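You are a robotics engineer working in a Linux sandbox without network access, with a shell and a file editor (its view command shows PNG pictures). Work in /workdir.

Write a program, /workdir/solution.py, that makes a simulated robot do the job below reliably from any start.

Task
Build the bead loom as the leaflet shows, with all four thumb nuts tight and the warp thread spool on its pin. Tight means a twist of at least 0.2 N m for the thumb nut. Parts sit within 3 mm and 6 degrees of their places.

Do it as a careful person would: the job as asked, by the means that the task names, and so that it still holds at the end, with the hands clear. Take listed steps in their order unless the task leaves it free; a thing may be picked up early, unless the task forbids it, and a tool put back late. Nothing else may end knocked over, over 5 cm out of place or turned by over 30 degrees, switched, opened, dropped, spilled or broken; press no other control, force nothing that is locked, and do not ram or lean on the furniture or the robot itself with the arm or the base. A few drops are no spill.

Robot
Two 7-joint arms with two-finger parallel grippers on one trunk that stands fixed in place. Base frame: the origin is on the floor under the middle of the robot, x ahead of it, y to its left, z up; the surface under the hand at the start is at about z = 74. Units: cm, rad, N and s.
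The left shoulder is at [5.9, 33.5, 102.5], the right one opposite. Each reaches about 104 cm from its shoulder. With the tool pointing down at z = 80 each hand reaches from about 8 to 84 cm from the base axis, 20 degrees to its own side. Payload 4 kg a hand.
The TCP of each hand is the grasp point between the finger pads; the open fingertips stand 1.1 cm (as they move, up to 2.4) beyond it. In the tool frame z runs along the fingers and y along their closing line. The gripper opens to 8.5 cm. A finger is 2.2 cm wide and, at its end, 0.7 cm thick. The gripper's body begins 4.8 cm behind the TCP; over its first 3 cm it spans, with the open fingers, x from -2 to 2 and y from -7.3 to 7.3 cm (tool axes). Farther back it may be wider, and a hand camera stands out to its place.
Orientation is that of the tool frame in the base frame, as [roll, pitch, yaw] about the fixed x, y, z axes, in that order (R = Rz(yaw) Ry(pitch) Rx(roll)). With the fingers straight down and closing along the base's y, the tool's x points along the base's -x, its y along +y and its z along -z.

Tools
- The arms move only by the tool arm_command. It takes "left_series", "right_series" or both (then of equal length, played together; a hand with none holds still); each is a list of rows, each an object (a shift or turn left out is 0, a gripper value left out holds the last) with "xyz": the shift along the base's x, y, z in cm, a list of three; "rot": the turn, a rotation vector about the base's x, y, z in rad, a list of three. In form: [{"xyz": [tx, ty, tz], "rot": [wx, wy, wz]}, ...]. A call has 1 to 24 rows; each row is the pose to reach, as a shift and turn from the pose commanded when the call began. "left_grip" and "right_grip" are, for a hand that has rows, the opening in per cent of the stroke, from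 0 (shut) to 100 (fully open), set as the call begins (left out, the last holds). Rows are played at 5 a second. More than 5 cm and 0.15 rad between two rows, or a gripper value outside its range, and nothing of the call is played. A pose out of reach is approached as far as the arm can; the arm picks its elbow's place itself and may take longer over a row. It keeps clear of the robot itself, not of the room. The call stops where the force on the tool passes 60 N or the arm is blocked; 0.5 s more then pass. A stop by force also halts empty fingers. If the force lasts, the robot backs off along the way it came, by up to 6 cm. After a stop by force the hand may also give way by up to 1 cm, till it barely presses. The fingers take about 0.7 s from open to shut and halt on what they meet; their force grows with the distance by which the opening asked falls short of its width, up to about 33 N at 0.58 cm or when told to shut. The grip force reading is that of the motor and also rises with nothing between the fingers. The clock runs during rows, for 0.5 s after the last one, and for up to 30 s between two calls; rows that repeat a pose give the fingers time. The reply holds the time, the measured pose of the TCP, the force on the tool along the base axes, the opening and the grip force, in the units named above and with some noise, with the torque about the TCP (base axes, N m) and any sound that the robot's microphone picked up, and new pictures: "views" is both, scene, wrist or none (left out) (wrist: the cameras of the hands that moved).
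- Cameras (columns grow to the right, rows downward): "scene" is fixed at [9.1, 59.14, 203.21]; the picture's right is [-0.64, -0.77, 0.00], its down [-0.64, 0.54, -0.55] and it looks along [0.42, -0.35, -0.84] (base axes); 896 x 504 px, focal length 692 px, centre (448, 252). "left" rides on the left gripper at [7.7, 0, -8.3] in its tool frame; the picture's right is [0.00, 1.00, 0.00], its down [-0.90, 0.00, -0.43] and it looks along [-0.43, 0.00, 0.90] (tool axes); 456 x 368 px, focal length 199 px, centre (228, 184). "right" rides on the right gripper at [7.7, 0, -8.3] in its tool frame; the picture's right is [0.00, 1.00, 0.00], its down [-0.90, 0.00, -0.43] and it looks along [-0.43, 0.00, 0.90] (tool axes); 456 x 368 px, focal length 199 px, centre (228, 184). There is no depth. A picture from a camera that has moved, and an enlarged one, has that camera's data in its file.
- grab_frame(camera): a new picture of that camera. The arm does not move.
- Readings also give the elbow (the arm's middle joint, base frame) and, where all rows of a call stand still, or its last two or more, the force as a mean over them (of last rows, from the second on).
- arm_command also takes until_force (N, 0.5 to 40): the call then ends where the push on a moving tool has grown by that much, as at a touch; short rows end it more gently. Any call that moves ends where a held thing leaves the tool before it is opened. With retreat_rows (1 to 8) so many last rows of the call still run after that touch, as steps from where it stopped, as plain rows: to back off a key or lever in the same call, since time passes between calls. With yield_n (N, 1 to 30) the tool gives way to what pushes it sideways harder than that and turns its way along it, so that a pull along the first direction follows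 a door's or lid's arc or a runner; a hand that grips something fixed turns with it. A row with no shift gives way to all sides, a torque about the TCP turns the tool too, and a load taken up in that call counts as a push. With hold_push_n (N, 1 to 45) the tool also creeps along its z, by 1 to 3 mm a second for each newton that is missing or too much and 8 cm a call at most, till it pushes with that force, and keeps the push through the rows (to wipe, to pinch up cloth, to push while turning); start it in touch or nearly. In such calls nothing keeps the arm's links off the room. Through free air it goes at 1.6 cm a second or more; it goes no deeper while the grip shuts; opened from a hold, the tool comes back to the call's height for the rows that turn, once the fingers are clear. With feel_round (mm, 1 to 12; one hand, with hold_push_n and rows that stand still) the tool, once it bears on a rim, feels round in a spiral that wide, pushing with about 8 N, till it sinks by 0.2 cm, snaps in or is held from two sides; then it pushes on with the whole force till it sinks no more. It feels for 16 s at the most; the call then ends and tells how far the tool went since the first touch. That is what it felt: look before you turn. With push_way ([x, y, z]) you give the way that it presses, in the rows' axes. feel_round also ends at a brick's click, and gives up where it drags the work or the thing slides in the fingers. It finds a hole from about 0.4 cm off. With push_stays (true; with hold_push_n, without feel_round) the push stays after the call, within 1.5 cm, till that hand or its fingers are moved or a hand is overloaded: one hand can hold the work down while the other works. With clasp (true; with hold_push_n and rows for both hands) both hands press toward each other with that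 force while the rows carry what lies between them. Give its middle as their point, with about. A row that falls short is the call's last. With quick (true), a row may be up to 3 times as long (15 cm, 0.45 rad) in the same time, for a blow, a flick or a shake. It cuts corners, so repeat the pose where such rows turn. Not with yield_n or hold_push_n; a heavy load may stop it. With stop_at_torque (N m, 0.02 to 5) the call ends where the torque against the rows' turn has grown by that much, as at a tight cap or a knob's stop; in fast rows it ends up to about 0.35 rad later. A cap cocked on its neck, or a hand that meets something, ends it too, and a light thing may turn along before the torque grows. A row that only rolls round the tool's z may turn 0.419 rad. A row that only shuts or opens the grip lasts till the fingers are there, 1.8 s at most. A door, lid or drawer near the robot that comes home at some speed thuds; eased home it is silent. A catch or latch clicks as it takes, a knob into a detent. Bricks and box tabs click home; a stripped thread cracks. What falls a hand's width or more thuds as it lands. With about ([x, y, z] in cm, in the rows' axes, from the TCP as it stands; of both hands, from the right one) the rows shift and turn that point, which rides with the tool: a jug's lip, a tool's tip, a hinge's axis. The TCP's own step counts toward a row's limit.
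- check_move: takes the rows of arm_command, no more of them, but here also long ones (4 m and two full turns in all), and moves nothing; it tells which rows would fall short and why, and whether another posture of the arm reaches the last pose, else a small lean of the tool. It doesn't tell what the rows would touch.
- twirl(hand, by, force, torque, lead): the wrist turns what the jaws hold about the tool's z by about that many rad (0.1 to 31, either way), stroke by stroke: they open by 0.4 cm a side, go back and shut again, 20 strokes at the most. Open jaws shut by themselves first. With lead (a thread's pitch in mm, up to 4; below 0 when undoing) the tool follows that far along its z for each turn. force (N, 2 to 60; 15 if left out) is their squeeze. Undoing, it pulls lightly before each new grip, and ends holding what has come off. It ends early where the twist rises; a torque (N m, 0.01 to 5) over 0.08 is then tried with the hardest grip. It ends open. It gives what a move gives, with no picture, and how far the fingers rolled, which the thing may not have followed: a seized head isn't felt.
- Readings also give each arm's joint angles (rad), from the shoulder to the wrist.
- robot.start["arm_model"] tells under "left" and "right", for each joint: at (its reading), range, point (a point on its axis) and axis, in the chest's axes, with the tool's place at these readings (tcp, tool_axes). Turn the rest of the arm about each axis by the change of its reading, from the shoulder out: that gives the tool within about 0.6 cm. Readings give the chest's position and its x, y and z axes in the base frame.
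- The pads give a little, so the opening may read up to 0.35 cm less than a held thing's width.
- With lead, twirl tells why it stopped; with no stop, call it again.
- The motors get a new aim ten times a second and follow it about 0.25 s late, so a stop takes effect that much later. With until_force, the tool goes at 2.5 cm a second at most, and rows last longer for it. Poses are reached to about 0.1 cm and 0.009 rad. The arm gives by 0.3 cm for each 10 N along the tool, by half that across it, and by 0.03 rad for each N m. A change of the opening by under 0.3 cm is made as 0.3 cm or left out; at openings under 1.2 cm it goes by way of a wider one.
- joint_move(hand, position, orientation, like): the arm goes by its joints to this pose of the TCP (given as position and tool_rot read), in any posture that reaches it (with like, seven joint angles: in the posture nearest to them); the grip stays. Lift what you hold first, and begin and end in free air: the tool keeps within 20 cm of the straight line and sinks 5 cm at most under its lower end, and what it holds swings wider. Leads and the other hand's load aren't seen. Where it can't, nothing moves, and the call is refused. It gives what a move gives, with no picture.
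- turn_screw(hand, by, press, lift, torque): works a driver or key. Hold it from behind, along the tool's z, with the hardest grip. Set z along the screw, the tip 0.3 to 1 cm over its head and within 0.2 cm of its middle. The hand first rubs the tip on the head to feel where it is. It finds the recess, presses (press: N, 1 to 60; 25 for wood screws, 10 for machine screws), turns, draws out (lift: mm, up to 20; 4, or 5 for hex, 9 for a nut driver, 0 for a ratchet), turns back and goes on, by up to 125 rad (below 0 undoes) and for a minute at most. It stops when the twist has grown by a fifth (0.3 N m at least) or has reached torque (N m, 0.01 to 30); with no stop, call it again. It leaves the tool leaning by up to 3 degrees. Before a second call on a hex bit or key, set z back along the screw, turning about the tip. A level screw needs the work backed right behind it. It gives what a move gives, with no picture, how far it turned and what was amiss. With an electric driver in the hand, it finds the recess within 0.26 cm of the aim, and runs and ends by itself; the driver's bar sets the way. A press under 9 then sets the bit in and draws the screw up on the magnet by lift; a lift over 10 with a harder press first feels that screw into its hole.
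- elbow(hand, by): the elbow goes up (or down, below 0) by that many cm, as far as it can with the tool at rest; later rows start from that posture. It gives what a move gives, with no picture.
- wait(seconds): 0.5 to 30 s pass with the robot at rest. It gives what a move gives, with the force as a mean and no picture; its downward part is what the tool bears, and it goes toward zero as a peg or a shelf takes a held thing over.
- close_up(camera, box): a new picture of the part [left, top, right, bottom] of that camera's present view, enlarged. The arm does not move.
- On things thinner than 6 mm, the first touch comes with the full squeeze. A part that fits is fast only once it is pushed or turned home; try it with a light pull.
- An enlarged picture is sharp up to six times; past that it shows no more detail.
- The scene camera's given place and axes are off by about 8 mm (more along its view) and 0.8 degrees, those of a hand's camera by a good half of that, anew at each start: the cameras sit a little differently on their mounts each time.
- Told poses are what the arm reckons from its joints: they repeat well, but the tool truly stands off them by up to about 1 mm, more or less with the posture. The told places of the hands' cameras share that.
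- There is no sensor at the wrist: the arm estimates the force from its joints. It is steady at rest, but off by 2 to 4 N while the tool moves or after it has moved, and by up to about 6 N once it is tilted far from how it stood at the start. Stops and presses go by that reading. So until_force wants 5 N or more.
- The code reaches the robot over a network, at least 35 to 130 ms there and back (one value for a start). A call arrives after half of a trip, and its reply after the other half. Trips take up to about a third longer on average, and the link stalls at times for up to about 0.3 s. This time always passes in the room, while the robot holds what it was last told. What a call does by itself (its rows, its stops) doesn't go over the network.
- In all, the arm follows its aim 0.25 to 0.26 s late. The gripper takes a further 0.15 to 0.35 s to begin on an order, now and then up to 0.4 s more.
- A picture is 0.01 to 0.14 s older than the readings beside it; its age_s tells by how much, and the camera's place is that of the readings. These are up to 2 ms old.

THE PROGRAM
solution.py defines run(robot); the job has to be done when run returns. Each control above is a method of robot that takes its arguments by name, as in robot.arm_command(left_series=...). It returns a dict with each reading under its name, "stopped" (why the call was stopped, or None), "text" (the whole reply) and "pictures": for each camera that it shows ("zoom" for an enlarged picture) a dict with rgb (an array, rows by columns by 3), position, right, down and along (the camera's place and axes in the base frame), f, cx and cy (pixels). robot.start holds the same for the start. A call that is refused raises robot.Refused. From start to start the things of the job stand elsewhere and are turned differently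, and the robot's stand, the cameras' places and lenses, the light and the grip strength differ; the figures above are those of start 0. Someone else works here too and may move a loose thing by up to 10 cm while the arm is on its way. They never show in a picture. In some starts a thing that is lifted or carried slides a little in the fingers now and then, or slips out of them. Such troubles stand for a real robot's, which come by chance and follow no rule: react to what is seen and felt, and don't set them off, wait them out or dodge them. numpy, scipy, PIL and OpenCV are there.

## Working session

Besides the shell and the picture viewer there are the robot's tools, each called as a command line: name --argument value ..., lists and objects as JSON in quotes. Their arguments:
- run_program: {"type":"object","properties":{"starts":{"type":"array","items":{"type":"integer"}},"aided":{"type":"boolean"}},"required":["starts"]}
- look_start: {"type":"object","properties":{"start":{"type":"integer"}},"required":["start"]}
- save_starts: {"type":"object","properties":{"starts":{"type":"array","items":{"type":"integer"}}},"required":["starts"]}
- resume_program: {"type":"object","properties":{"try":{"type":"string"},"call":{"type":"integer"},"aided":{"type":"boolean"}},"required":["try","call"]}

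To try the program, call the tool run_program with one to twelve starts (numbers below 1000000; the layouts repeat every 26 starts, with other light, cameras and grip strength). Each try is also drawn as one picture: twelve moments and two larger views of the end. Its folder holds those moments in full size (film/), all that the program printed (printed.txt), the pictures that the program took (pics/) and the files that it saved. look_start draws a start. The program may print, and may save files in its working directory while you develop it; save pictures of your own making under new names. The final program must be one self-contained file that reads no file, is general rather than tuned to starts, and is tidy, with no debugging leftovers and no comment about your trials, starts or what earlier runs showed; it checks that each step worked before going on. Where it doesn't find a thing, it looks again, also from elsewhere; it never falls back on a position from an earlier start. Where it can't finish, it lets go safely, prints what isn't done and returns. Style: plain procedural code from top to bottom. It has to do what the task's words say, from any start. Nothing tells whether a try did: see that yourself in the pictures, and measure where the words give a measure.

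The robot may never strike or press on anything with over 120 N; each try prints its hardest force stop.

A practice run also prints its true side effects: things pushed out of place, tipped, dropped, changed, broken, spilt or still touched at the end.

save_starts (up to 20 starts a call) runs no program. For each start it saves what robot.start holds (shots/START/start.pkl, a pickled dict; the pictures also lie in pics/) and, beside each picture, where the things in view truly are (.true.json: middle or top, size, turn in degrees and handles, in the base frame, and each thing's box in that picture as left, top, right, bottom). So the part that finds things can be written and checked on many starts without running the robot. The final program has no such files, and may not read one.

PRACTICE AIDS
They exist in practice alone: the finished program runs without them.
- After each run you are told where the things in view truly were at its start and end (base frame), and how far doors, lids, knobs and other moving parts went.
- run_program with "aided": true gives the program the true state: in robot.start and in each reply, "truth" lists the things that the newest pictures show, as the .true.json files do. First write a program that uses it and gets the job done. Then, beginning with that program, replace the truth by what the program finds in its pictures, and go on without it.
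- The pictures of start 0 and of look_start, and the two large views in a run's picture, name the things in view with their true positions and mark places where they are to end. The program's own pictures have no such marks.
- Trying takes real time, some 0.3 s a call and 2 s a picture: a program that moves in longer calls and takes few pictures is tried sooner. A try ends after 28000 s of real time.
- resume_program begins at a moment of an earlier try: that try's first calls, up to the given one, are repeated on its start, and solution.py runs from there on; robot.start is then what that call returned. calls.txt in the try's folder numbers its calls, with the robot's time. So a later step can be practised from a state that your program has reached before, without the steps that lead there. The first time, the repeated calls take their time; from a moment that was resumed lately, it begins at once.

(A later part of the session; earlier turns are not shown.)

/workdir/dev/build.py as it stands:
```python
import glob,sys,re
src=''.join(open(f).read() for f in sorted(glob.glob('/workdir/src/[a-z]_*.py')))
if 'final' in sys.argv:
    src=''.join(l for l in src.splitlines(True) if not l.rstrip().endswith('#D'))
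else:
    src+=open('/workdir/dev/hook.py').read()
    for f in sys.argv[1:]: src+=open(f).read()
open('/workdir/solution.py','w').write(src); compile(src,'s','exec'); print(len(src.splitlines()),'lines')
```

```bash
cd /workdir && grep -E "OFFSET|ROOM|nudged|Trying" runs/025_start40/log.txt | cut -c1-400 | tail -16; python3 dev/build.py final && wc -l solution.py && sed -n 1,440p solution.py
```

```text
[174 393] OFFSET bridge -0.5293183274509701
[232 506] ROOM before -1.0 [('m side', [0.03, -4.48, 3.8]), ('roller', [12.49, 0.14, 5.3]), ('bridge', [9.22, -0.48, 6.3]), ('m side', [0.13, 4.54, 3.8]), ('roller', [-12.53, -0.06, 5.3]), ('bridge', [-9.14, 0.75, 6.3])]
[238 516]    nudged left roller [-0.019 -0.041 -0.027] [ 2.1  0.7 -1.2]
[245 526]    nudged left roller [0.064 0.022 0.036] [ 2.2  1.1 -0.1]
[252 537]    nudged left bridge [ 0.064 -0.     0.023] [ 0.   1.7 -1.1]
[259 548]    nudged left bridge [ 0.029  0.006 -0.054] [ 0.5 -0.1 -1. ]
[262 553] ROOM after -1.0 [('m side', [0.0, -4.5, 3.8]), ('roller', [12.45, 0.27, 5.3]), ('bridge', [9.23, 0.24, 6.3]), ('m side', [0.06, 4.53, 3.8]), ('roller', [-12.58, -0.13, 5.3]), ('bridge', [-9.19, 0.69, 6.3])]
[262 553] Trying again: the rail doesn't go in.
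[332 690] ROOM before 1.0 [('m side', [0.0, -4.53, 3.8]), ('roller', [12.47, 0.08, 5.3]), ('bridge', [9.18, 0.32, 6.3]), ('m side', [-0.04, 4.5, 3.8]), ('roller', [-12.61, -0.1, 5.3]), ('bridge', [-9.27, 0.36, 6.3])]
[337 700]    nudged left roller [-0.472  0.014  0.109] [ 2.5  1.3 -0.3]
[344 710]    nudged left roller [ 0.03  -0.015 -0.035] [ 0.3  0.3 -1.4]
[351 721]    nudged left bridge [-0.019 -0.013 -0.001] [ 1.3  0.1 -1.9]
[358 731]    nudged left bridge [-0.016  0.009  0.015] [ 0.5  0.6 -0.9]
[361 736] ROOM after 1.0 [('m side', [-0.02, -4.47, 3.8]), ('roller', [12.49, 0.02, 5.3]), ('bridge', [9.16, -0.21, 6.3]), ('m side', [0.02, 4.56, 3.8]), ('roller', [-12.59, 0.08, 5.3]), ('bridge', [-9.19, -0.1, 6.3])]
[361 736] Trying again: the rail doesn't go in.
[369 752] Trying again: the fingers didn't get hold of the rail.
1935 lines
1935 solution.py
"""Builds the bead loom: sides, rollers, bridges, top rails, thumb nuts, spool.

Lengths are in cm and angles in rad. A pose is a 4 x 4 matrix in the robot's base frame.
The parts are found by fitting their outlines to the pictures of the hand cameras.
"""
from functools import lru_cache
from itertools import product

import cv2
import numpy as np
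from scipy import ndimage
from scipy.linalg import block_diag
from scipy.spatial.transform import Rotation

# ---------------------------------------------------------------- poses

UP = np.array([0.0, 0.0, 1.0])


def make_pose(position=(0, 0, 0), turn=(0, 0, 0)):
    """A pose from a position and a rotation vector."""
    pose = np.eye(4)
    pose[:3, :3] = Rotation.from_rotvec(np.array(turn, float)).as_matrix()
    pose[:3, 3] = position
    return pose


def inverse(pose):
    return np.linalg.inv(pose)


def apply(pose, points):
    return np.asarray(points, float) @ pose[:3, :3].T + pose[:3, 3]


def turn_of(pose):
    return Rotation.from_matrix(pose[:3, :3]).as_rotvec()


def yaw_of(pose):
    return np.arctan2(pose[1, 0], pose[0, 0])


def shifted(pose, shift):
    return make_pose(shift) @ pose


def norm(vector):
    return np.linalg.norm(vector, axis=-1)


def wrap(angle, period=2 * np.pi):
    return (angle + period / 2) % period - period / 2


# ---------------------------------------------------------------- shapes

GREY, TEAL, YELLOW, BROWN, RED, HAND = range(6)


def prism(first, second, colour):
    """The convex solid between two rings of corners: its faces, and points on its edges.

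    An edge point holds its place, the edge's direction, the normals of the two faces that meet there, and the colour.
    """
    first, second = np.array(first, float), np.array(second, float)
    corners, count = np.vstack([first, second]), len(first)
    centre = corners.mean(0)
    cap = np.cross(first[1] - first[0], first[2] - first[1])
    normals = np.vstack([np.cross(np.roll(first, -1, 0) - first, second - first), cap, cap])
    anchors = np.vstack([first, first[0], second[0]])
    normals *= (np.sign(((anchors - centre) * normals).sum(1)) / norm(normals))[:, None]
    starts = np.vstack([first, first, second])
    spans = np.vstack([second, np.roll(first, -1, 0), np.roll(second, -1, 0)]) - starts
    faces = np.c_[np.tile(normals[:count], (3, 1)),
                  np.vstack([np.roll(normals[:count], 1, 0), normals[count:].repeat(count, 0)])]
    steps = np.maximum(np.round(norm(spans) / 0.3), 1).astype(int)
    edge = np.arange(3 * count).repeat(steps)
    share = (np.arange(len(edge)) - (np.cumsum(steps) - steps)[edge] + 0.5) / steps[edge]
    edges = np.c_[starts[edge] + share[:, None] * spans[edge], (spans / norm(spans)[:, None])[edge], faces[edge],
                  np.full(len(edge), colour)]
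    return {"normals": normals, "offsets": (normals * anchors).sum(1), "corners": corners, "colour": colour,
            "centre": centre, "radius": norm(corners - centre).max(), "edges": edges}


def block(xs, ys, zs, colour):
    ring = [(xs[0], ys[0]), (xs[1], ys[0]), (xs[1], ys[1]), (xs[0], ys[1])]
    return prism([(x, y, zs[0]) for x, y in ring], [(x, y, zs[1]) for x, y in ring], colour)


def post(x, y, zs, radii, colour, count=24):
    """An upright cone or cylinder."""
    angles = np.arange(count) * 2 * np.pi / count
    return prism(*[[(x + r * np.cos(a), y + r * np.sin(a), z) for a in angles] for z, r in zip(zs, radii)], colour)


def shaft(xs, radii, colour, count=24):
    """A cone or cylinder along the x axis."""
    angles = (np.arange(count) + 0.5) * 2 * np.pi / count
    return prism(*[[(x, r * np.cos(a), r * np.sin(a)) for a in angles] for x, r in zip(xs, radii)], colour)


def rim(x, y, z, radius, colour, facing=1):
    """Points round the mouth of an upright hole, in the form of a solid's edge points."""
    angles = np.arange(20) * np.pi / 10
    return [np.r_[x + radius * np.cos(a), y + radius * np.sin(a), z, -np.sin(a), np.cos(a), 0,
                  0, 0, facing, -np.cos(a), -np.sin(a), 0, colour] for a in angles]


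def make_shape(solids, rims=()):
    edges = np.vstack([solid["edges"] for solid in solids])
    rims = np.array(rims, float).reshape(-1, edges.shape[1])
    corners = np.vstack([solid["corners"] for solid in solids])
    centre = (corners.min(0) + corners.max(0)) / 2
    return {"solids": solids, "edges": np.vstack([edges, rims]), "corners": corners, "centre": centre,
            "radius": norm(corners - centre).max(), "is_rim": np.arange(len(edges) + len(rims)) >= len(edges)}


# The loom's frame: the origin is on the table amid the studs, x runs along the base, away from the pin.
STUD = 4.5
BASE_TOP = 1.8
STUD_TOP = 7.8
PIN_X = -18.0
PIN_TOP = 6.0
BRIDGE_X = 9.2
ROLLER_X = 12.5
STUDS = [(x, y) for y in (-STUD, STUD) for x in (-STUD, STUD)]

# A part's frame: x runs along it, the origin is amid its underside (on the axis of a roller).
SHAPES = {
    "base": make_shape(
        [block((-21.1, 15.4), (-6.6, 6.6), (0.35, 1.75), BROWN),
         post(PIN_X, 0, (1.75, 5.5), (0.6, 0.6), YELLOW), post(PIN_X, 0, (5.5, PIN_TOP), (0.6, 0.42), YELLOW)]
        + [post(x, y, (1.75, STUD_TOP), (0.3, 0.3), GREY, 12) for x, y in STUDS]),
    "stud": make_shape([post(0, 0, (0, STUD_TOP), (0.3, 0.3), GREY, 12)]),
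    "side": make_shape(
        [block((-14.5, 14.5), (-0.8, 0.8), (0, 2.75), YELLOW), block((-8.4, 8.4), (-0.8, 0.8), (2.75, 4), YELLOW)]
        + [block((s * a, s * b), (-0.8, 0.8), (2.75, z), YELLOW)
           for s in (-1, 1) for a, b, z in ((10.0, 12.0, 4), (12.0, 13.0, 3.12), (13.0, 14.5, 4))],
        [point for x in (-STUD, STUD) for point in rim(x, 0, 4, 0.35, YELLOW) + rim(x, 0, 0, 0.35, YELLOW, -1)]),
    "rail": make_shape(
        [block((-14.5, 14.5), (-0.8, 0.8), (0, 1.2), TEAL)],
        [point for x in (-STUD, STUD) for point in rim(x, 0, 1.2, 0.35, TEAL) + rim(x, 0, 0, 0.35, TEAL, -1)]),
    "roller": make_shape(
        [shaft((-3.5, 3.5), (1.2, 1.2), YELLOW), shaft((-5.6, 5.6), (0.4, 0.4), GREY, 8)]
        + [shaft((s * 5.6, s * 6.9), (1.28, 1.28), TEAL) for s in (-1, 1)]),
    "bridge": make_shape(
        [block((-5.3, 5.3), (-0.7, 0.7), (0.05, 1.1), BROWN), block((-3.5, 3.5), (-0.7, 0.7), (1.1, 2.8), BROWN),
         block((-3.2, 3.2), (-0.3, 0.3), (2.8, 3.4), GREY)]),
    "nut": make_shape(
        [post(0, 0, (0, 0.55), (0.85, 0.85), YELLOW), post(0, 0, (0.55, 1.5), (1.27, 1.27), YELLOW),
         post(0, 0, (1.5, 1.6), (1.27, 1.2), YELLOW)]),
    "spool": make_shape(
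        [post(0, 0, (0, 0.75), (1.85, 1.55), YELLOW), post(0, 0, (0.75, 4.1), (1.56, 1.6), RED),
         post(0, 0, (4.1, 4.6), (1.6, 1.05), RED), post(0, 0, (4.6, 5.0), (1.04, 1.04), YELLOW)]),
    # Its origin is amid the lower edge of the sheet, and x points to its back.
    "leaflet": make_shape([prism(*[[(0, y, 0), (15.3, y, 26.6), (19.7, y, 0)] for y in (-21, 21)], GREY)]),
}


def make_thing(kind, pose, lie=0):
    """lie is the angle by which the thing has fallen over, about its own x axis."""
    return {"kind": kind, "shape": SHAPES[kind], "pose": pose, "lie": lie}


def joined(things):
    """These things as one, in the frame of the first."""
    frame = inverse(things[0]["pose"])
    solids = [prism(*np.split(apply(frame @ thing["pose"], solid["corners"]), 2), solid["colour"])
              for thing in things for solid in thing["shape"]["solids"]]
    return dict(things[0], shape=make_shape(solids))


def centre_of(thing):
    return apply(thing["pose"], thing["shape"]["centre"])


def without(things, *left_out):
    return [thing for thing in things if not any(thing is other for other in left_out)]


def tip_reach(width):
    """How far the fingertips stand beyond the TCP at this opening."""
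    return 2.39 - 5.7 + np.sqrt(5.7 ** 2 - (width / 2 - 0.65) ** 2)


@lru_cache(maxsize=None)
def hand_shape(width):
    """The fingers, the gripper's body, its camera and the wrist, in the tool frame."""
    half, tip = width / 2, tip_reach(width)

    def section(x, inner, outer, z, side):
        return [(-x, side * inner, z), (x, side * inner, z), (x, side * outer, z), (-x, side * outer, z)]

    solids = [block((-2, 2), (-4, 4), (-7.8, -5.2), HAND), post(0, 0, (-30, -7.8), (4.6, 3.9), HAND, 12),
              block((-5.8, -3), (-1.8, 1.8), (-12.5, -7), HAND), block((6, 10.5), (-1.8, 1.8), (-12, -7.2), HAND)]
    for s in (-1, 1):
        finger = [section(x, half, half + thickness, tip - back, s)
                  for x, thickness, back in ((0.7, 0.75, 0), (1.1, 0.8, 0.5), (1.1, 1.5, 1.8), (1.2, 1.6, 3.8))]
        solids += [prism(first, second, HAND) for first, second in zip(finger, finger[1:])]
        solids.append(prism(section(1.95, half + 0.3, half + 3.1, tip - 3.8, s),
                            section(1.95, 0.7, 6.1 + 0.14 * width, -7.5, s), HAND))
    return make_shape(solids)


def hand_at(tool, width):
    return {"kind": "hand", "shape": hand_shape(round(float(width), 1)), "pose": tool}


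# ---------------------------------------------------------------- pictures

HANDS = ("left", "right")
CAMERA_TILT = 0.4452
NOMINAL_MOUNT = make_pose((7.68, 0, -8.285), (0, -CAMERA_TILT, 0)) @ make_pose(turn=(0, 0, np.pi / 2))

ON_TABLE = (2, 2, 0, 0, 0, 0.3)  # how far a thing may be off along and about the x, y and z axes
ANY_WAY = (1.5, 1.5, 1.5, 0.4, 0.3, 0.3)

world = {}  # all that is known of the table, the things on it and the hands


def colour_cast(pictures):
    """Gains that make the grey table grey, from whole pictures of one camera."""
    pixels = np.vstack([cv2.blur(p["rgb"], (3, 3))[:200:2, ::2].reshape(-1, 3) for p in pictures]).astype(float)
    pixels = pixels[(pixels.min(1) > 60) & (pixels.max(1) < 248)]
    tints = np.log(pixels / pixels[:, 1:2])
    tint = np.zeros(3)
    for reach in (0.3, 0.15, 0.08, 0.05):
        near = norm(tints - tint) < reach
        if near.any():
            tint = np.median(tints[near], 0)
    return np.exp(-tint)


def colour_classes(rgb, gains):
    """The colour class of each pixel, by its hue and saturation."""
    smooth = cv2.GaussianBlur(rgb.astype(np.float32), (0, 0), 0.7)
    clipped = np.clip((smooth.min(2, keepdims=True) - 225) / 25, 0, 1)
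    red, green, blue = np.moveaxis(smooth * (gains + (1 - gains) * clipped), 2, 0)
    hue = np.degrees(np.arctan2(green - blue, red - green))
    strength = np.hypot(green - blue, red - green) / (smooth.max(2) + 25)
    light = smooth.mean(2)
    dark = light / np.percentile(light, 85)
    glint = (dark > 1.04) & (light > 1.12 * cv2.medianBlur(light.astype(np.uint8), 81))  # brass under a lamp
    classes = np.where(glint, YELLOW, np.where(dark < 0.4, HAND, GREY)).astype(np.uint8)
    classes[(np.abs(hue) > 140) & (strength > 0.14)] = TEAL
    classes[(hue > 35.5) & (hue < 115) & (strength > 0.13)] = YELLOW
    classes[(hue > 0) & (hue <= 35.5) & (strength > np.where(dark < 0.55, 0.06, 0.09))] = BROWN
    classes[(hue > -50) & (hue <= 4) & (strength > 0.3)] = RED
    return classes


def make_view(hand, picture, width):
    """A picture of a hand's camera, with the place of the tool at that moment."""
    camera = np.eye(4)
    axes = np.stack([picture["right"], picture["down"], picture["along"]], 1)
    camera[:3, :3] = Rotation.from_matrix(axes).as_matrix()
    camera[:3, 3] = picture["position"]
    rgb = np.asarray(picture["rgb"])
    return {"hand": hand, "tool": camera @ inverse(NOMINAL_MOUNT), "f": picture["f"],
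            "centre": np.array([picture["cx"], picture["cy"]]), "rgb": rgb.astype(np.float32),
            "classes": colour_classes(rgb, world["gains"][hand]), "width": width, "carried": []}


def camera_of(view):
    return view["tool"] @ world["mount"][view["hand"]]


def to_pixels(view, local):
    """Pixels of points that are given in the camera's frame."""
    return view["centre"] + view["f"] * local[..., :2] / np.maximum(local[..., 2:], 0.5)


def rays_through(view, pixels):
    return np.c_[(pixels - view["centre"]) / view["f"], np.ones(len(pixels))] @ camera_of(view)[:3, :3].T


def sample(image, pixels, mode=cv2.INTER_LINEAR):
    pixels = (pixels - 0.5).astype(np.float32)
    return cv2.remap(image, pixels[..., 0], pixels[..., 1], mode, borderMode=cv2.BORDER_REPLICATE)


def in_picture(view, pixels, margin):
    height, width = view["classes"].shape
    return ((pixels > margin) & (pixels < np.array([width, height]) - margin)).all(-1)


def first_hits(origin, rays, things):
    """For each ray, where it first meets one of the things (in ray lengths), and the colour there."""
    depth, colour = np.full(len(rays), np.inf), np.full(len(rays), -1)
    lengths = norm(rays)
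    for thing in things:
        start, ways = apply(inverse(thing["pose"]), origin), rays @ thing["pose"][:3, :3]

        def passing(ball):
            to_centre = ball["centre"] - start
            return np.nonzero(to_centre @ to_centre - (ways @ to_centre / lengths) ** 2 < ball["radius"] ** 2)[0]

        for solid in thing["shape"]["solids"] if len(passing(thing["shape"])) else ():
            near = passing(solid)
            if len(near) == 0:
                continue
            slope = ways[near] @ solid["normals"].T
            slope[np.abs(slope) < 1e-9] = 1e-9
            cross = (solid["offsets"] - solid["normals"] @ start) / slope
            enter, leave = np.where(slope < 0, cross, -np.inf).max(1), np.where(slope > 0, cross, np.inf).min(1)
            hit = (enter < leave) & (enter > 0) & (enter < depth[near])
            depth[near[hit]], colour[near[hit]] = enter[hit], solid["colour"]
    return depth, colour


def foreground(view):
    """The hand, and what it carried, as they show in its own camera's view."""
    hand = hand_at(view["tool"], view["width"])
    solids = hand["shape"]["solids"]
    return [dict(hand, shape=dict(hand["shape"], solids=solids[:1] + solids[4:]))] + view["carried"]


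# ---------------------------------------------------------------- fitting outlines

def outline(view, thing, others):
    """The points of a thing's outline that should show in the view, with their outward normals in pixels."""
    camera = camera_of(view)
    to_camera = inverse(camera) @ thing["pose"]
    edges, is_rim = thing["shape"]["edges"], thing["shape"]["is_rim"]
    to_eye = inverse(to_camera)[:3, 3] - edges[:, :3]
    facing = (edges[:, 6:9] * to_eye).sum(1) / norm(to_eye), (edges[:, 9:12] * to_eye).sum(1)
    local = apply(to_camera, edges[:, :3])
    keep = np.where(is_rim, facing[0] > 0.3, (facing[0] > 0) != (facing[1] > 0))
    keep &= (edges[:, 12] != GREY) & (local[:, 2] > 2) & in_picture(view, to_pixels(view, local), 4)
    edges, is_rim, local = edges[keep], is_rim[keep], local[keep]
    pixels, own = to_pixels(view, local), edges[:, 12]
    along = to_pixels(view, apply(to_camera, edges[:, :3] + 0.01 * edges[:, 3:6])) - pixels
    normal = along[:, ::-1] * (1, -1) / (norm(along)[:, None] + 1e-12)
    outward = edges[:, 9:12] + edges[:, 6:9] * ~is_rim[:, None]
    outward = to_pixels(view, apply(to_camera, edges[:, :3] + 0.01 * outward)) - pixels
    normal *= np.sign((normal * outward).sum(1))[:, None]
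    scene = [thing] + foreground(view) + without(others, thing)
    depth, outer = first_hits(camera[:3, 3], rays_through(view, pixels + 3 * normal), scene)
    inner = first_hits(camera[:3, 3], rays_through(view, pixels - 2 * normal), scene)[1]
    keep = (norm(along) * local[:, 2] / view["f"] > 0.003) & (inner == own)
    keep &= np.where(is_rim, outer == own, (outer != own) & (depth > local[:, 2] - 0.3))
    return {"points": edges[keep, :3], "pixels": pixels[keep], "normal": normal[keep], "colour": own[keep],
            "is_rim": is_rim[keep], "scale": view["f"] / local[keep, 2]}


def match_edges(view, line, reach):
    """Seeks the edge across each outline point, up to reach (cm) away. Gives its offset in pixels, or nan."""
    if len(line["points"]) == 0:
        return np.zeros(0)
    span = np.maximum(reach * line["scale"], 2.5)
    step = np.maximum(span / 20, 0.5)
    offsets = np.arange(-28, 29) * step[:, None]
    pixels = line["pixels"][:, None] + offsets[..., None] * line["normal"][:, None]
    rgb = sample(view["rgb"], pixels)
    own = (sample(view["classes"], pixels, cv2.INTER_NEAREST) == line["colour"][:, None]).astype(float)
    light = rgb.max(2)
    middle = np.arange(8, 49)
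    inside = np.max([own[:, middle - k] for k in (2, 4, 6)], 0) * 0.5 + (own[:, middle - 4] + own[:, middle - 7]) / 4
    outside = 1 - (own[:, middle + 4] + own[:, middle + 5] + own[:, middle + 7]) / 3
    darker = light[:, middle + 3] < 0.75 * light[:, middle - 3]
    outside = np.where(line["is_rim"][:, None], np.maximum(outside, darker), outside)
    change = norm(rgb[:, 2:] - rgb[:, :-2]) / np.sqrt(light[:, 1:-1] + 30)
    change = np.pad(change, ((0, 0), (1, 1)))
    peak = (change[:, middle] >= change[:, middle - 1]) & (change[:, middle] > change[:, middle + 1])
    valid = peak & (inside > 0.7) & (outside > 0.6) & (change[:, middle] > 0.4) & in_picture(view, pixels[:, middle], 2)
    valid &= np.abs(offsets[:, middle]) <= span[:, None]
    score = valid * change[:, middle] * inside * outside / (1 + (offsets[:, middle] / span[:, None]) ** 2)
    rows, best = np.arange(len(score)), middle[score.argmax(1)]
    before, top, after = (change[rows, best + k] for k in (-1, 0, 1))
    found = offsets[rows, best] + step * np.clip(0.5 * (before - after) / (before - 2 * top + after - 1e-9), -0.5, 0.5)
    return np.where(valid.any(1), found, np.nan)


def edge_terms(view, thing, line, target):
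    """Distances (pixels) from outline points to their edges, and their slopes by the thing's and the camera's pose."""
    to_camera = inverse(camera_of(view)) @ thing["pose"]
    local = apply(to_camera, line["points"])
    pixels, normal = to_pixels(view, local), line["normal"]
    slope = np.c_[normal * view["f"], -(normal * (pixels - view["centre"])).sum(1)] / local[:, 2:]
    own = slope @ to_camera[:3, :3]
    return (((target - pixels) * normal).sum(1), np.c_[own, np.cross(line["points"], own)],
            -np.c_[slope, np.cross(local, slope)])


def fit(views, things, freedom, others=(), reaches=(1.2, 0.6, 0.3, 0.15), mount_freedom=None):
    """Moves the things so that their outlines meet the edges in the views.

    freedom tells how far each may be off along and about its own axes, or the base frame's if it is ON_TABLE.
    With mount_freedom, the camera's place on the hand is fitted along with them.
    Each thing gets "support", the share of its outline that each view shows, and "spread", how sure its pose is.
    """
    scene = list(things) + without(others, *things)
    hand = views[0]["hand"]
    priors = [inverse(thing["pose"]) for thing in things] + [inverse(world["mount"][hand])]
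    limits = np.r_[np.tile(freedom, len(things)), mount_freedom if mount_freedom is not None else np.zeros(6)]
    frames = [thing["pose"][:3, :3] if freedom is ON_TABLE else np.eye(3) for thing in things]
    axes = block_diag(*np.repeat(frames, 2, 0), np.eye(6))
    stiffness = axes.T @ np.diag(1 / np.maximum(limits, 1e-4) ** 2) @ axes
    for reach in reaches:
        matches = []
        for number, view in enumerate(views):
            for index, thing in enumerate(things):
                line = outline(view, thing, scene)
                found = match_edges(view, line, reach)
                matches.append((number, index, line, line["pixels"] + found[:, None] * line["normal"]))
        for softness in (1, 0.5, 0.33, 0.25):
            drifts = [prior @ pose for prior, pose in zip(priors, [t["pose"] for t in things] + [world["mount"][hand]])]
            matrix = stiffness.copy()
            vector = -stiffness @ np.concatenate([np.r_[drift[:3, 3], turn_of(drift)] for drift in drifts])
            tally = np.zeros((len(things), 2, len(views)))
            for number, index, line, target in matches:
                miss, by_thing, by_camera = edge_terms(views[number], things[index], line, target)
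                found = np.isfinite(miss)
                miss = np.nan_to_num(miss)
                noise = np.hypot(1.0, 0.07 * line["scale"])
                weight = found / noise ** 2 / (1 + (miss / np.maximum(softness * reach * line["scale"], 0.7)) ** 2) ** 2
                slopes = np.c_[by_thing, by_camera]
                slots = np.r_[6 * index:6 * index + 6, len(limits) - 6:len(limits)]
                matrix[np.ix_(slots, slots)] += slopes.T @ (slopes * weight[:, None])
                vector[slots] += slopes.T @ (weight * miss)
                tally[index, :, number] = (found & (np.abs(miss) < 1 + 0.1 * line["scale"])).sum(), len(miss)
            steps = np.linalg.solve(matrix, vector).reshape(-1, 6)
            for thing, step in zip(things, steps):
                thing["pose"] = thing["pose"] @ make_pose(step[:3], step[3:])
            if mount_freedom is not None:
                world["mount"][hand] = world["mount"][hand] @ make_pose(steps[-1, :3], steps[-1, 3:])
    spreads = np.sqrt(np.diag(np.linalg.inv(matrix))).reshape(-1, 6)
    for thing, (met, expected), spread in zip(things, tally, spreads):
        thing.update(support=met / (expected + 3), spread=spread)


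# ---------------------------------------------------------------- finding things

CELL = 0.25
GRID = np.stack(np.meshgrid(np.arange(15, 115, CELL), np.arange(-75, 80, CELL), indexing="ij"), -1)
VOXEL = 0.3
SLICE = 0.9  # things are sought by their cross-section this high over the table
COUNTS = {"side": 2, "rail": 2, "roller": 2, "bridge": 2, "spool": 1, "nut": 4}
LEAST_SCORE = {"base": 0.4, "side": 0.68, "rail": 0.68, "roller": 0.6, "bridge": 0.5, "spool": 0.35, "nut": 0.55}
```

```bash
cd /workdir && sed -n 440,870p solution.py
```

```text
LEAST_SCORE = {"base": 0.4, "side": 0.68, "rail": 0.68, "roller": 0.6, "bridge": 0.5, "spool": 0.35, "nut": 0.55}
LEAST_EVIDENCE = {"side": 0.4, "rail": 0.4, "roller": 0.4, "bridge": 0.12, "spool": 0.2, "nut": 0.35}

# The angles at which a part can come to rest on the table: upright, aslant, lying, upside down.
LIES = {"side": (0, np.pi / 2), "rail": (0, np.pi / 2), "roller": (0,), "bridge": (0, np.pi / 2),
        "spool": (0, 1.63, np.pi), "nut": (0, 0.92, np.pi / 2, np.pi)}
ROUND = ("nut", "spool", "stud")


def resting(kind, lie=0):
    """The pose of a part that rests on the table at this angle, with its middle over the origin."""
    pose = make_pose(turn=(lie, 0, 0))
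    foot = 0 if kind == "base" else apply(pose, SHAPES[kind]["corners"])[:, 2].min()
    return shifted(pose, np.r_[-apply(pose, SHAPES[kind]["centre"])[:2], world["table"] - foot])


def turn_period(kind, lie):
    """After what turn on the table the part looks the same again."""
    if lie in (0, np.pi):
        return 2 * np.pi / 24 if kind in ROUND else np.pi
    return 2 * np.pi


def covered(view, things):
    """The pixels of the view that these things take up."""
    mask = np.zeros(view["classes"].shape, np.uint8)
    for thing in things:
        to_camera = inverse(camera_of(view)) @ thing["pose"]
        for solid in thing["shape"]["solids"]:
            local = apply(to_camera, solid["corners"])
            if local[:, 2].max() > 1:
                cv2.fillConvexPoly(mask, cv2.convexHull(to_pixels(view, local).astype(np.int32)), 1)
    return cv2.dilate(mask, np.ones((5, 5)))


def colour_shares(views, known, height=SLICE):
    """For each colour, a map of the table: the share of the views that show it there. Known things are left out."""
    points = np.dstack([GRID, np.full(GRID.shape[:2], world["table"] + height)])
    sums = np.zeros((HAND, *GRID.shape[:2]), np.float32)
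    for view in views:
        local = apply(inverse(camera_of(view)), points)
        pixels = to_pixels(view, local)
        classes = np.where(covered(view, known + foreground(view)), HAND, view["classes"]).astype(np.uint8)
        classes = sample(classes, pixels, cv2.INTER_NEAREST)
        weight = (in_picture(view, pixels, 1) & (local[..., 2] > 2)) * (40 / norm(local)) ** 3
        for colour in range(HAND):
            sums[colour] += weight * (classes == colour)
    return sums / (sums.sum(0) + 0.03)


def likely_poses(shares, kind, lie, count):
    """The poses at which the part's cross-section best suits the colour maps."""
    shape, rest = SHAPES[kind], resting(kind, lie)
    half = int((shape["radius"] + 2) / CELL)
    flat = np.stack(np.meshgrid(*[np.arange(-half, half + 1) * CELL] * 2, indexing="ij"), -1)
    points = np.dstack([flat, np.full(flat.shape[:2], world["table"] + SLICE)])
    yaws = np.arange(0, turn_period(kind, lie) - 0.01, np.pi / (int(3 * shape["radius"]) + 6))
    scores = []
    for yaw in yaws:
        local = apply(inverse(make_pose(turn=yaw * UP) @ rest), points)
        section = np.full(flat.shape[:2], GREY)
        for solid in shape["solids"]:
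            section[(local @ solid["normals"].T <= solid["offsets"]).all(-1)] = solid["colour"]
        gaps = cv2.distanceTransform((section == GREY).astype(np.uint8), cv2.DIST_L2, 3) * CELL
        ring = (gaps > 0.6) & (gaps < 1.7)
        colours = [colour for colour in np.unique(section) if colour != GREY]
        scores.append(np.mean([cv2.filter2D(shares[c], -1, (section == c) / (section == c).sum() - ring / ring.sum())
                               for c in colours], 0))
    best, turns = np.max(scores, 0), np.argmax(scores, 0)
    peaks = np.argwhere((best == cv2.dilate(best, np.ones((7, 7)))) & (best > 0.12) & world["top"])
    peaks = sorted(map(tuple, peaks), key=lambda peak: -best[peak])[:count]
    return [make_pose((*GRID[peak], 0), yaws[turns[peak]] * UP) @ rest for peak in peaks]


def colour_match(views, thing, others):
    """The share of the thing's visible parts that show their proper colour, or None if it is out of sight."""
    solids = [solid for solid in thing["shape"]["solids"] if solid["colour"] != GREY]
    points = np.vstack([0.7 * solid["edges"][::3, :3] + 0.3 * solid["centre"] for solid in solids])
    points = apply(thing["pose"], points)
    tally = np.zeros((HAND + 1, 2))
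    for view in views:
        camera = camera_of(view)
        local = apply(inverse(camera), points)
        pixels, rays = to_pixels(view, local), points - camera[:3, 3]
        depth, colour = first_hits(camera[:3, 3], rays, [thing])
        screen = first_hits(camera[:3, 3], rays, without(others, thing) + foreground(view))[0]
        seen = in_picture(view, pixels, 2) & (local[:, 2] > 2) & (depth < screen) & (colour > GREY)
        agrees = sample(view["classes"], pixels[None], cv2.INTER_NEAREST)[0] == colour
        np.add.at(tally, colour[seen], np.c_[agrees, np.ones(len(seen))][seen])
    tally = tally[tally[:, 1] > 8]
    return (tally[:, 0] / tally[:, 1]).mean() if len(tally) else None


def best_views(views, thing, count=4):
    """The views that show the thing from nearest by and most of it."""
    def worth(view):
        local = apply(inverse(camera_of(view)) @ thing["pose"], thing["shape"]["edges"][::20, :3])
        return np.mean((in_picture(view, to_pixels(view, local), 4) & (local[:, 2] > 2)) / norm(local))

    return sorted(views, key=worth, reverse=True)[:count]


def confirm(views, thing, others, freedom=ON_TABLE, reaches=(1.2, 0.6, 0.3, 0.15)):
    """Fits one thing to the views. Gives how well the better half of them bears it out, from 0 to 1."""
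    views, thing["score"] = best_views(views, thing), 0
    if not views:
        return 0
    fit(views, [thing], freedom, others, reaches)
    scores = thing["support"] * np.sqrt([colour_match([view], thing, others) or 0 for view in views])
    thing["score"] = np.mean(sorted(scores)[len(scores) // 2:])
    return thing["score"]


def find_loom(views, loom, known):
    """The base with all that is on it, wherever it stands and the right way round; or None."""
    poses = likely_poses(colour_shares(views, known, 1.5), "base", 0, 2)
    poses += [pose @ make_pose(SHAPES["base"]["centre"] * (2, 0, 0), np.pi * UP) for pose in poses]
    guesses = [dict(loom, pose=pose) for pose in poses]
    guesses = [guess for guess in guesses if confirm(views, guess, known, reaches=(2.0, 1.2, 0.6, 0.3)) > 0.25]
    return max(guesses, key=lambda guess: guess["score"] * colour_match(views, guess, known), default=None)


def most_plausible(guesses, known):
    """The best of those guesses that show well enough and don't overlap a known thing, or None."""
    guesses = [guess for guess in guesses
               if guess["score"] > LEAST_SCORE[guess["kind"]] and all(gap(guess, thing) > -0.3 for thing in known)]
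    return max(guesses, key=lambda guess: guess["score"], default=None)


def find_part(views, kind, known, lies):
    """A part of this kind that rests on the table at one of these angles and isn't known yet, or None."""
    shares = colour_shares(views, known)
    guesses = [make_thing(kind, pose, lie) for lie in lies for pose in likely_poses(shares, kind, lie, 4)]
    return most_plausible([guess for guess in guesses if confirm(views, guess, known)], known)


def best_lie(views, part, known, floor=0.0):
    """The part as it most likely rests at about its place, on something this high over the table; or None."""
    kind, place, guesses = part["kind"], (*centre_of(part)[:2], floor), []
    for lie in LIES[kind]:
        for turn in np.arange(0, turn_period(kind, lie) - 0.01, np.pi / (6 if kind in ROUND else 1)):
            pose = make_pose(place, (yaw_of(part["pose"]) + turn) * UP) @ resting(kind, lie)
            guesses.append(make_thing(kind, pose, lie))
            confirm(views, guesses[-1], known)
    return most_plausible(guesses, known)


def surprise(view, known):
    """What the known things don't account for in a view, as one picture for each colour; and their depth.

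    A pixel counts for a colour that it shows unexpectedly, and against it where it shows what is expected.
    In place of grey, which stands for glittering steel, it counts for edges that no known thing has.
    """
    camera, classes = camera_of(view), view["classes"]
    rays = rays_through(view, np.argwhere(classes >= 0)[:, ::-1] + 0.5)
    depth, expected = first_hits(camera[:3, 3], rays, known + foreground(view))
    ground = (camera[2, 3] - world["table"]) / np.maximum(-rays[:, 2], 1e-3)
    is_plain = np.where(expected < 0, world["top"][cell_of(camera[:3, 3] + rays * ground[:, None])], expected != GREY)
    depth, expected = np.minimum(depth, ground), expected.clip(0)
    depth, expected, is_plain = (values.reshape(classes.shape) for values in (depth, expected, is_plain))
    shows = np.array([classes == colour for colour in range(HAND + 1)], float)
    shows[YELLOW] += 0.6 * shows[BROWN]  # pale wood in the shade
    gains = shows[:HAND] - np.take_along_axis(shows, expected[None], 0)
    edges = norm(ndimage.gaussian_gradient_magnitude(np.log(view["rgb"] + 20), (0.9, 0.9, 0), axes=(0, 1)))
    is_smooth = ~ndimage.binary_dilation(np.abs(ndimage.laplace(1 / depth)) * depth > 0.002, iterations=2)
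    gains[GREY] = is_smooth * (np.minimum(edges / 0.2, 1) - 0.25)
    return gains * (is_plain & (classes != HAND)), depth


def evidence_in(views, known, corner, size):
    """For each colour and each cell of a box over the table: how much speaks for an unknown thing there."""
    cells = corner + VOXEL * np.moveaxis(np.mgrid[:size // VOXEL, :size // VOXEL, :13 // VOXEL], 0, -1)
    sums, seen = np.zeros((HAND, *cells.shape[:3]), np.float32), np.zeros(cells.shape[:3], np.float32)
    for view in views:
        gains, depth = surprise(view, known)
        local = apply(inverse(camera_of(view)), cells)
        pixels = to_pixels(view, local)
        rows, columns = (pixels[..., axis].astype(int).clip(0, depth.shape[1 - axis] - 1) for axis in (1, 0))
        in_sight = in_picture(view, pixels, 1) & (local[..., 2] > 2) & (local[..., 2] < depth[rows, columns] + VOXEL)
        sums += gains[:, rows, columns] * in_sight
        seen += in_sight
    return (sums - 0.5) / (seen + 1)


def marks_of(kind):
    """Points of a part, from its middle, and what should show there: its colours, and a bridge's spring and edges."""
    shape, marks = SHAPES[kind], {}
    for solid in shape["solids"]:
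        if solid["colour"] != GREY or kind == "bridge":
            marks.setdefault(solid["colour"], []).extend(0.75 * solid["edges"][:, :3] + 0.25 * solid["centre"])
    groups = list(marks.items()) + [(GREY, shape["edges"][shape["edges"][:, 12] == BROWN, :3])] * 2 * (kind == "bridge")
    count = 30 if shape["radius"] < 10 else 90
    return (np.vstack([np.random.permutation(points)[:count] for _, points in groups]) - shape["centre"],
            np.repeat([colour for colour, _ in groups], count))


def stray_guesses(views, kind, known, point):
    """The poses near this point in which the part best explains what the known things don't, the best first."""
    shape, (marks, colours) = SHAPES[kind], marks_of(kind)
    corner = np.r_[point[:2] - 26, world["table"]]
    evidence = evidence_in(views, known, corner, 52)

    def scores_of(centres, turns):
        turns = turns.as_matrix().transpose(0, 2, 1)
        cells = np.moveaxis(centres[:, None] + marks @ turns - corner, 2, 0) / VOXEL
        layers = np.broadcast_to(colours, cells.shape[1:])
        scores = ndimage.map_coordinates(evidence, [layers, *cells], order=0, cval=-0.5)
        return scores.mean(1) - (np.abs(turns[:, 0, 2]) > 0.7)  # no part comes to rest on end

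    # A random search: it begins with one mark on a cell that speaks for it, and goes on with the best poses.
    seeds = np.argsort(-evidence.reshape(HAND, -1), 1)[:, :1500]
    picks = np.random.randint(len(marks), size=20000)
    cells = np.unravel_index(seeds[colours[picks], np.random.randint(1500, size=len(picks))], evidence.shape[1:])
    turns = Rotation.from_euler("xyz", np.random.uniform(-1, 1, (len(picks), 3)) * (np.pi, 0.7, np.pi))
    centres = corner + VOXEL * np.transpose(cells) - turns.apply(marks[picks])
    for size in np.geomspace(0.9, 0.08, 100):
        moved, turned = size * np.random.randn(2, len(turns), 3)
        moved, turned = centres + moved, turns * Rotation.from_rotvec(turned / (1.2, shape["radius"], shape["radius"]))
        scores, trials = scores_of(centres, turns), scores_of(moved, turned)
        centres[trials > scores], turns[trials > scores] = moved[trials > scores], turned[trials > scores]
        best = np.argsort(-np.maximum(scores, trials))[:int(1500 * size) + 100]
        centres, turns = centres[best], turns[best]
    guesses = []
    for centre, turn, score in zip(centres, turns, scores_of(centres, turns)):
        pose = make_pose(centre, turn.as_rotvec()) @ make_pose(-shape["centre"])
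        if all(norm(apply(pose - guess["pose"], shape["corners"])).mean() > 1 for guess in guesses):
            guesses.append(dict(make_thing(kind, pose), score=score))
    rolls = [make_pose(shape["centre"], (k * np.pi / 4, 0, 0)) @ make_pose(-shape["centre"]) for k in range(1, 8)]
    return guesses[:6] + [dict(guesses[0], pose=guesses[0]["pose"] @ rolled) for rolled in rolls]


def find_stray(views, kind, known, point):
    """A part of this kind that has come to lie on or against other things near this point, at any angle; or None."""
    guesses = stray_guesses(views, kind, known, point)
    if guesses[0]["score"] < LEAST_EVIDENCE[kind]:
        return None
    part = guesses[0]
    if kind != "bridge":  # a bridge's outline hardly shows against the base
        part = most_plausible([guess for guess in guesses if confirm(views, guess, known, ANY_WAY)], known)
    if part is None:
        return None
    pose, centre = part["pose"], centre_of(part)
    if kind == "bridge" and abs(pose[2, 1]) > 0.96:  # it lies flat on its flank
        pose = make_pose(centre, (yaw_of(pose) + np.pi * (pose[2, 1] < 0)) * UP) @ make_pose(turn=(np.pi / 2, 0, 0))
        return make_thing(kind, pose @ make_pose(-part["shape"]["centre"]), np.pi / 2)
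    if kind in ROUND:
        depth = first_hits(np.r_[centre[:2], world["table"] + 20], -UP[None], known)[0][0]
        level = best_lie(views, part, known, max(20 - depth, 0))
        if level is not None and level["score"] > part["score"] - 0.1:
            return level
        pose = pose @ make_pose(turn=np.arctan2(-pose[2, 0], pose[2, 1]) * UP)
    return dict(part, pose=pose, lie=np.arctan2(pose[2, 1], pose[2, 2]))


def is_stray(part):
    """Whether the part lies on or against other things."""
    return part["lie"] not in LIES[part["kind"]] or lowest([part]) > 0.5


def lowest(things):
    """How high over the table the lowest corner of these things is."""
    return min(apply(thing["pose"], thing["shape"]["corners"])[:, 2].min() for thing in things) - world["table"]


def find_leaflet(views, known):
    """The leaflet, by the two dark pictures at the foot of its white sheet, or None."""
    def patch(across, up):
        return np.array([(0.5 * h, w, 0.866 * h) for w in across for h in up])

    ink = np.vstack([patch(np.linspace(-18.6, -1.5, 10), (2.2, 5, 7.9)), patch((8, 10, 12, 14), (4.5, 6.5))])
    paper = np.vstack([patch(np.linspace(-19, 19, 14), [0.9]), patch(np.linspace(-19, -11, 4), [9.3]),
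                       patch((-20, 0, 1.5, 19), (3, 5, 7))])
    best, score = np.array([85.0, 5.0, 0.0]), 0
    for spans, counts in (((30, 35, 0.45), (61, 71, 9)), ((1.5, 1.5, 0.1), (11, 11, 11))):
        tries = best + np.stack(np.meshgrid(*[np.linspace(-s, s, n) for s, n in zip(spans, counts)]), -1).reshape(-1, 3)
        marks = np.vstack([ink, paper])
        flat = (tries[:, 0] + 1j * tries[:, 1])[:, None] + np.exp(1j * tries[:, 2:]) * (marks[:, 0] + 1j * marks[:, 1])
        points = np.dstack([flat.real, flat.imag, np.broadcast_to(world["table"] + marks[:, 2], flat.shape)])
        inked, seen = np.zeros((2, *flat.shape), np.float32)
        for view in views:
            local = apply(inverse(camera_of(view)), points)
            pixels = to_pixels(view, local)
            shade = view["rgb"].mean(2) < 0.6 * np.percentile(view["rgb"].mean(2), 85)
            shade = np.where(covered(view, known + foreground(view)), -1, shade)
            shade = shade[pixels[..., 1].astype(int).clip(0, len(shade) - 1),
                          pixels[..., 0].astype(int).clip(0, shade.shape[1] - 1)]
            shows = in_picture(view, pixels, 1) & (local[..., 2] > 2) & (shade >= 0)
            inked += shows * shade
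            seen += shows
        scores = (inked / (seen + 0.5))[:, :len(ink)].mean(1) - ((inked + 0.5) / (seen + 0.5))[:, len(ink):].mean(1)
        best, score = tries[scores.argmax()], scores.max()
    return make_thing("leaflet", make_pose((*best[:2], world["table"]), best[2] * UP)) if score > 0.2 else None


def table_top(views, base):
    """The cells of the map that belong to the table: the grey rectangle round the base."""
    def stretch(marks, cell):
        marks = cv2.morphologyEx(marks.astype(np.uint8), cv2.MORPH_CLOSE, np.ones((int(7 / CELL) | 1, 1))).ravel()
        runs = np.cumsum(np.diff(marks, prepend=0) != 0)
        return runs == runs[cell]

    grey = colour_shares(views, [], 0)[GREY] > 0.6
    grey[norm(GRID - centre_of(base)[:2]) < 16] = True
    row, column = cell_of(centre_of(base))
    deep = stretch(grey[:, np.abs(GRID[0, :, 1] - centre_of(base)[1]) < 40].mean(1) > 0.3, row)
    return np.outer(deep, stretch(grey[deep][:int(25 / CELL)].mean(0) > 0.15, column))


def cell_of(points):
    cells = np.round((np.asarray(points)[..., :2] - GRID[0, 0]) / CELL).astype(int)
    cells = cells.clip(0, np.array(GRID.shape[:2]) - 1)
    return cells[..., 0], cells[..., 1]


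def gap(first, second, limit=3.0):
    """The distance between two things (below 0 where they overlap), or limit if it is more."""
    if norm(centre_of(first) - centre_of(second)) > first["shape"]["radius"] + second["shape"]["radius"] + limit:
        return limit
    least = limit
    for one, other in ((first, second), (second, first)):
        points = np.vstack([one["shape"]["edges"][:, :3], [solid["centre"] for solid in one["shape"]["solids"]]])
        points = apply(inverse(other["pose"]) @ one["pose"], points)
        points = points[norm(points - other["shape"]["centre"]) < other["shape"]["radius"] + limit]
        for solid in other["shape"]["solids"] if len(points) else ():
            near = points[norm(points - solid["centre"]) < solid["radius"] + least]
            if len(near):
                least = min(least, (near @ solid["normals"].T - solid["offsets"]).max(1).min())
    return least


def calibrate(views, things, reaches):
    """Fits the things and each camera's place on its hand together."""
    for hand in HANDS:
        own = [view for view in views if view["hand"] == hand]
        if own:
            fit(own, things, ON_TABLE, reaches=reaches, mount_freedom=(0.6, 0.6, 0.6, 0.012, 0.012, 0.012))


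# ---------------------------------------------------------------- moving the arms

SIGN = {"left": 1, "right": -1}
SHOULDERS = {hand: np.array([6, 33 * SIGN[hand], 102.5]) for hand in HANDS}
UPPER_ARM = 42
FOREARM = 31.4
WRIST = 31  # from the wrist to the TCP
REACH = 72.4  # from the shoulder to the wrist
STROKE = 8.52
CARRY = 10.4  # over the table, clear of all that stands on it but the leaflet

arms = {hand: {} for hand in HANDS}  # for each: the measured and the commanded pose, the opening, what it holds


class Trouble(Exception):
    """A step didn't work out."""


def note(reply):
    for hand, arm in arms.items():
        if hand + "_position" in reply:
            turn = Rotation.from_euler("xyz", reply[hand + "_tool_rot"]).as_rotvec()
            arm.update(tool=make_pose(reply[hand + "_position"], turn), width=reply[hand + "_width"],
                       force=np.array(reply[hand + "_ft_force"]), squeeze=reply[hand + "_gripper_force"],
                       roll=-SIGN[hand] * reply[hand + "_joint angles"][6])
    return reply


def call(control, **arguments):
    """Uses one of the robot's controls and notes the readings."""
    try:
        return note(getattr(world["robot"], control)(**arguments))
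    except world["robot"].Refused as refusal:
        raise Trouble(f"{control} was refused ({refusal})") from refusal


def tool_pose(position, heading, lean=(0, 0, 0)):
    """The tool pointing down with its camera toward heading, then leant by a level rotation vector."""
    return make_pose(position, lean) @ make_pose(turn=heading * UP) @ make_pose(turn=(np.pi, 0, 0))


def tilted(position, heading, tilt):
    """The tool with its fingers swung toward the camera's side by tilt."""
    return tool_pose(position, heading, tilt * np.array([np.sin(heading), -np.cos(heading), 0]))


def heading_and_lean(tool, near):
    axis = np.array([tool[1, 2], -tool[0, 2], 0])
    lean = axis * np.arctan2(norm(axis), -tool[2, 2]) / (norm(axis) + 1e-12)
    return near + wrap(yaw_of(make_pose(turn=-lean) @ tool) - near), lean


def wrist_of(hand, tool):
    return tool[:3, 3] - WRIST * tool[:3, 2] - SHOULDERS[hand]


def bearing(hand, tool):
    wrist = wrist_of(hand, tool)
    return np.arctan2(wrist[1], wrist[0])


def wrist_bend(hand, tool):
    """How far the tool is bent down from the line of the forearm, with the elbow up."""
    wrist = wrist_of(hand, tool)
    dip = np.arccos(min((norm(wrist) ** 2 + FOREARM ** 2 - UPPER_ARM ** 2) / (2 * norm(wrist) * FOREARM), 1))
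    return np.arctan2(-tool[2, 2], tool[:2, 2] @ wrist[:2] / norm(wrist[:2])) - dip + np.arcsin(wrist[2] / norm(wrist))


def strain(hand, tool, reach=REACH):
    """How awkward this pose is for the arm: 0 if easy, inf if out of its reach."""
    wrist = wrist_of(hand, tool)
    if norm(wrist) > reach or norm(wrist[:2]) < 20 or SIGN[hand] * wrist[1] < -58:
        return np.inf
    roll, bend = abs(heading_and_lean(tool, bearing(hand, tool))[0] - bearing(hand, tool)), wrist_bend(hand, tool)
    if roll > 2.7 or bend > 1.9:
        return np.inf
    return (0.4 * max(norm(wrist) - 68, 0) + 0.15 * max(40 - norm(wrist[:2]), 0) + 2 * max(roll - 1.9, 0) + 0.1 * roll
            + 0.05 * max(-SIGN[hand] * wrist[1] - 35, 0) + 5 * max(0.2 - bend, 0))


def between(hand, start, goal, pace=4.0):
    """The poses of a straight move. The wrist rolls the way that keeps it off its stops."""
    roll = arms[hand]["roll"] if start is arms[hand]["aim"] else 0
    first, first_lean = heading_and_lean(start, bearing(hand, start) + roll)
    hardly_turns = norm(turn_of(goal @ inverse(start))) < 0.1 and norm(goal[:2, 3] - start[:2, 3]) < 3
    last, last_lean = heading_and_lean(goal, first if hardly_turns else bearing(hand, goal))
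    shift = goal[:3, 3] - start[:3, 3]
    count = int(max(norm(shift) / pace, (abs(last - first) + norm(last_lean - first_lean)) / 0.14)) + 1
    return [tool_pose(start[:3, 3] + t * shift, first + t * (last - first), first_lean + t * (last_lean - first_lean))
            for t in np.arange(1, count + 1) / count]


def lose_aim(hand):
```

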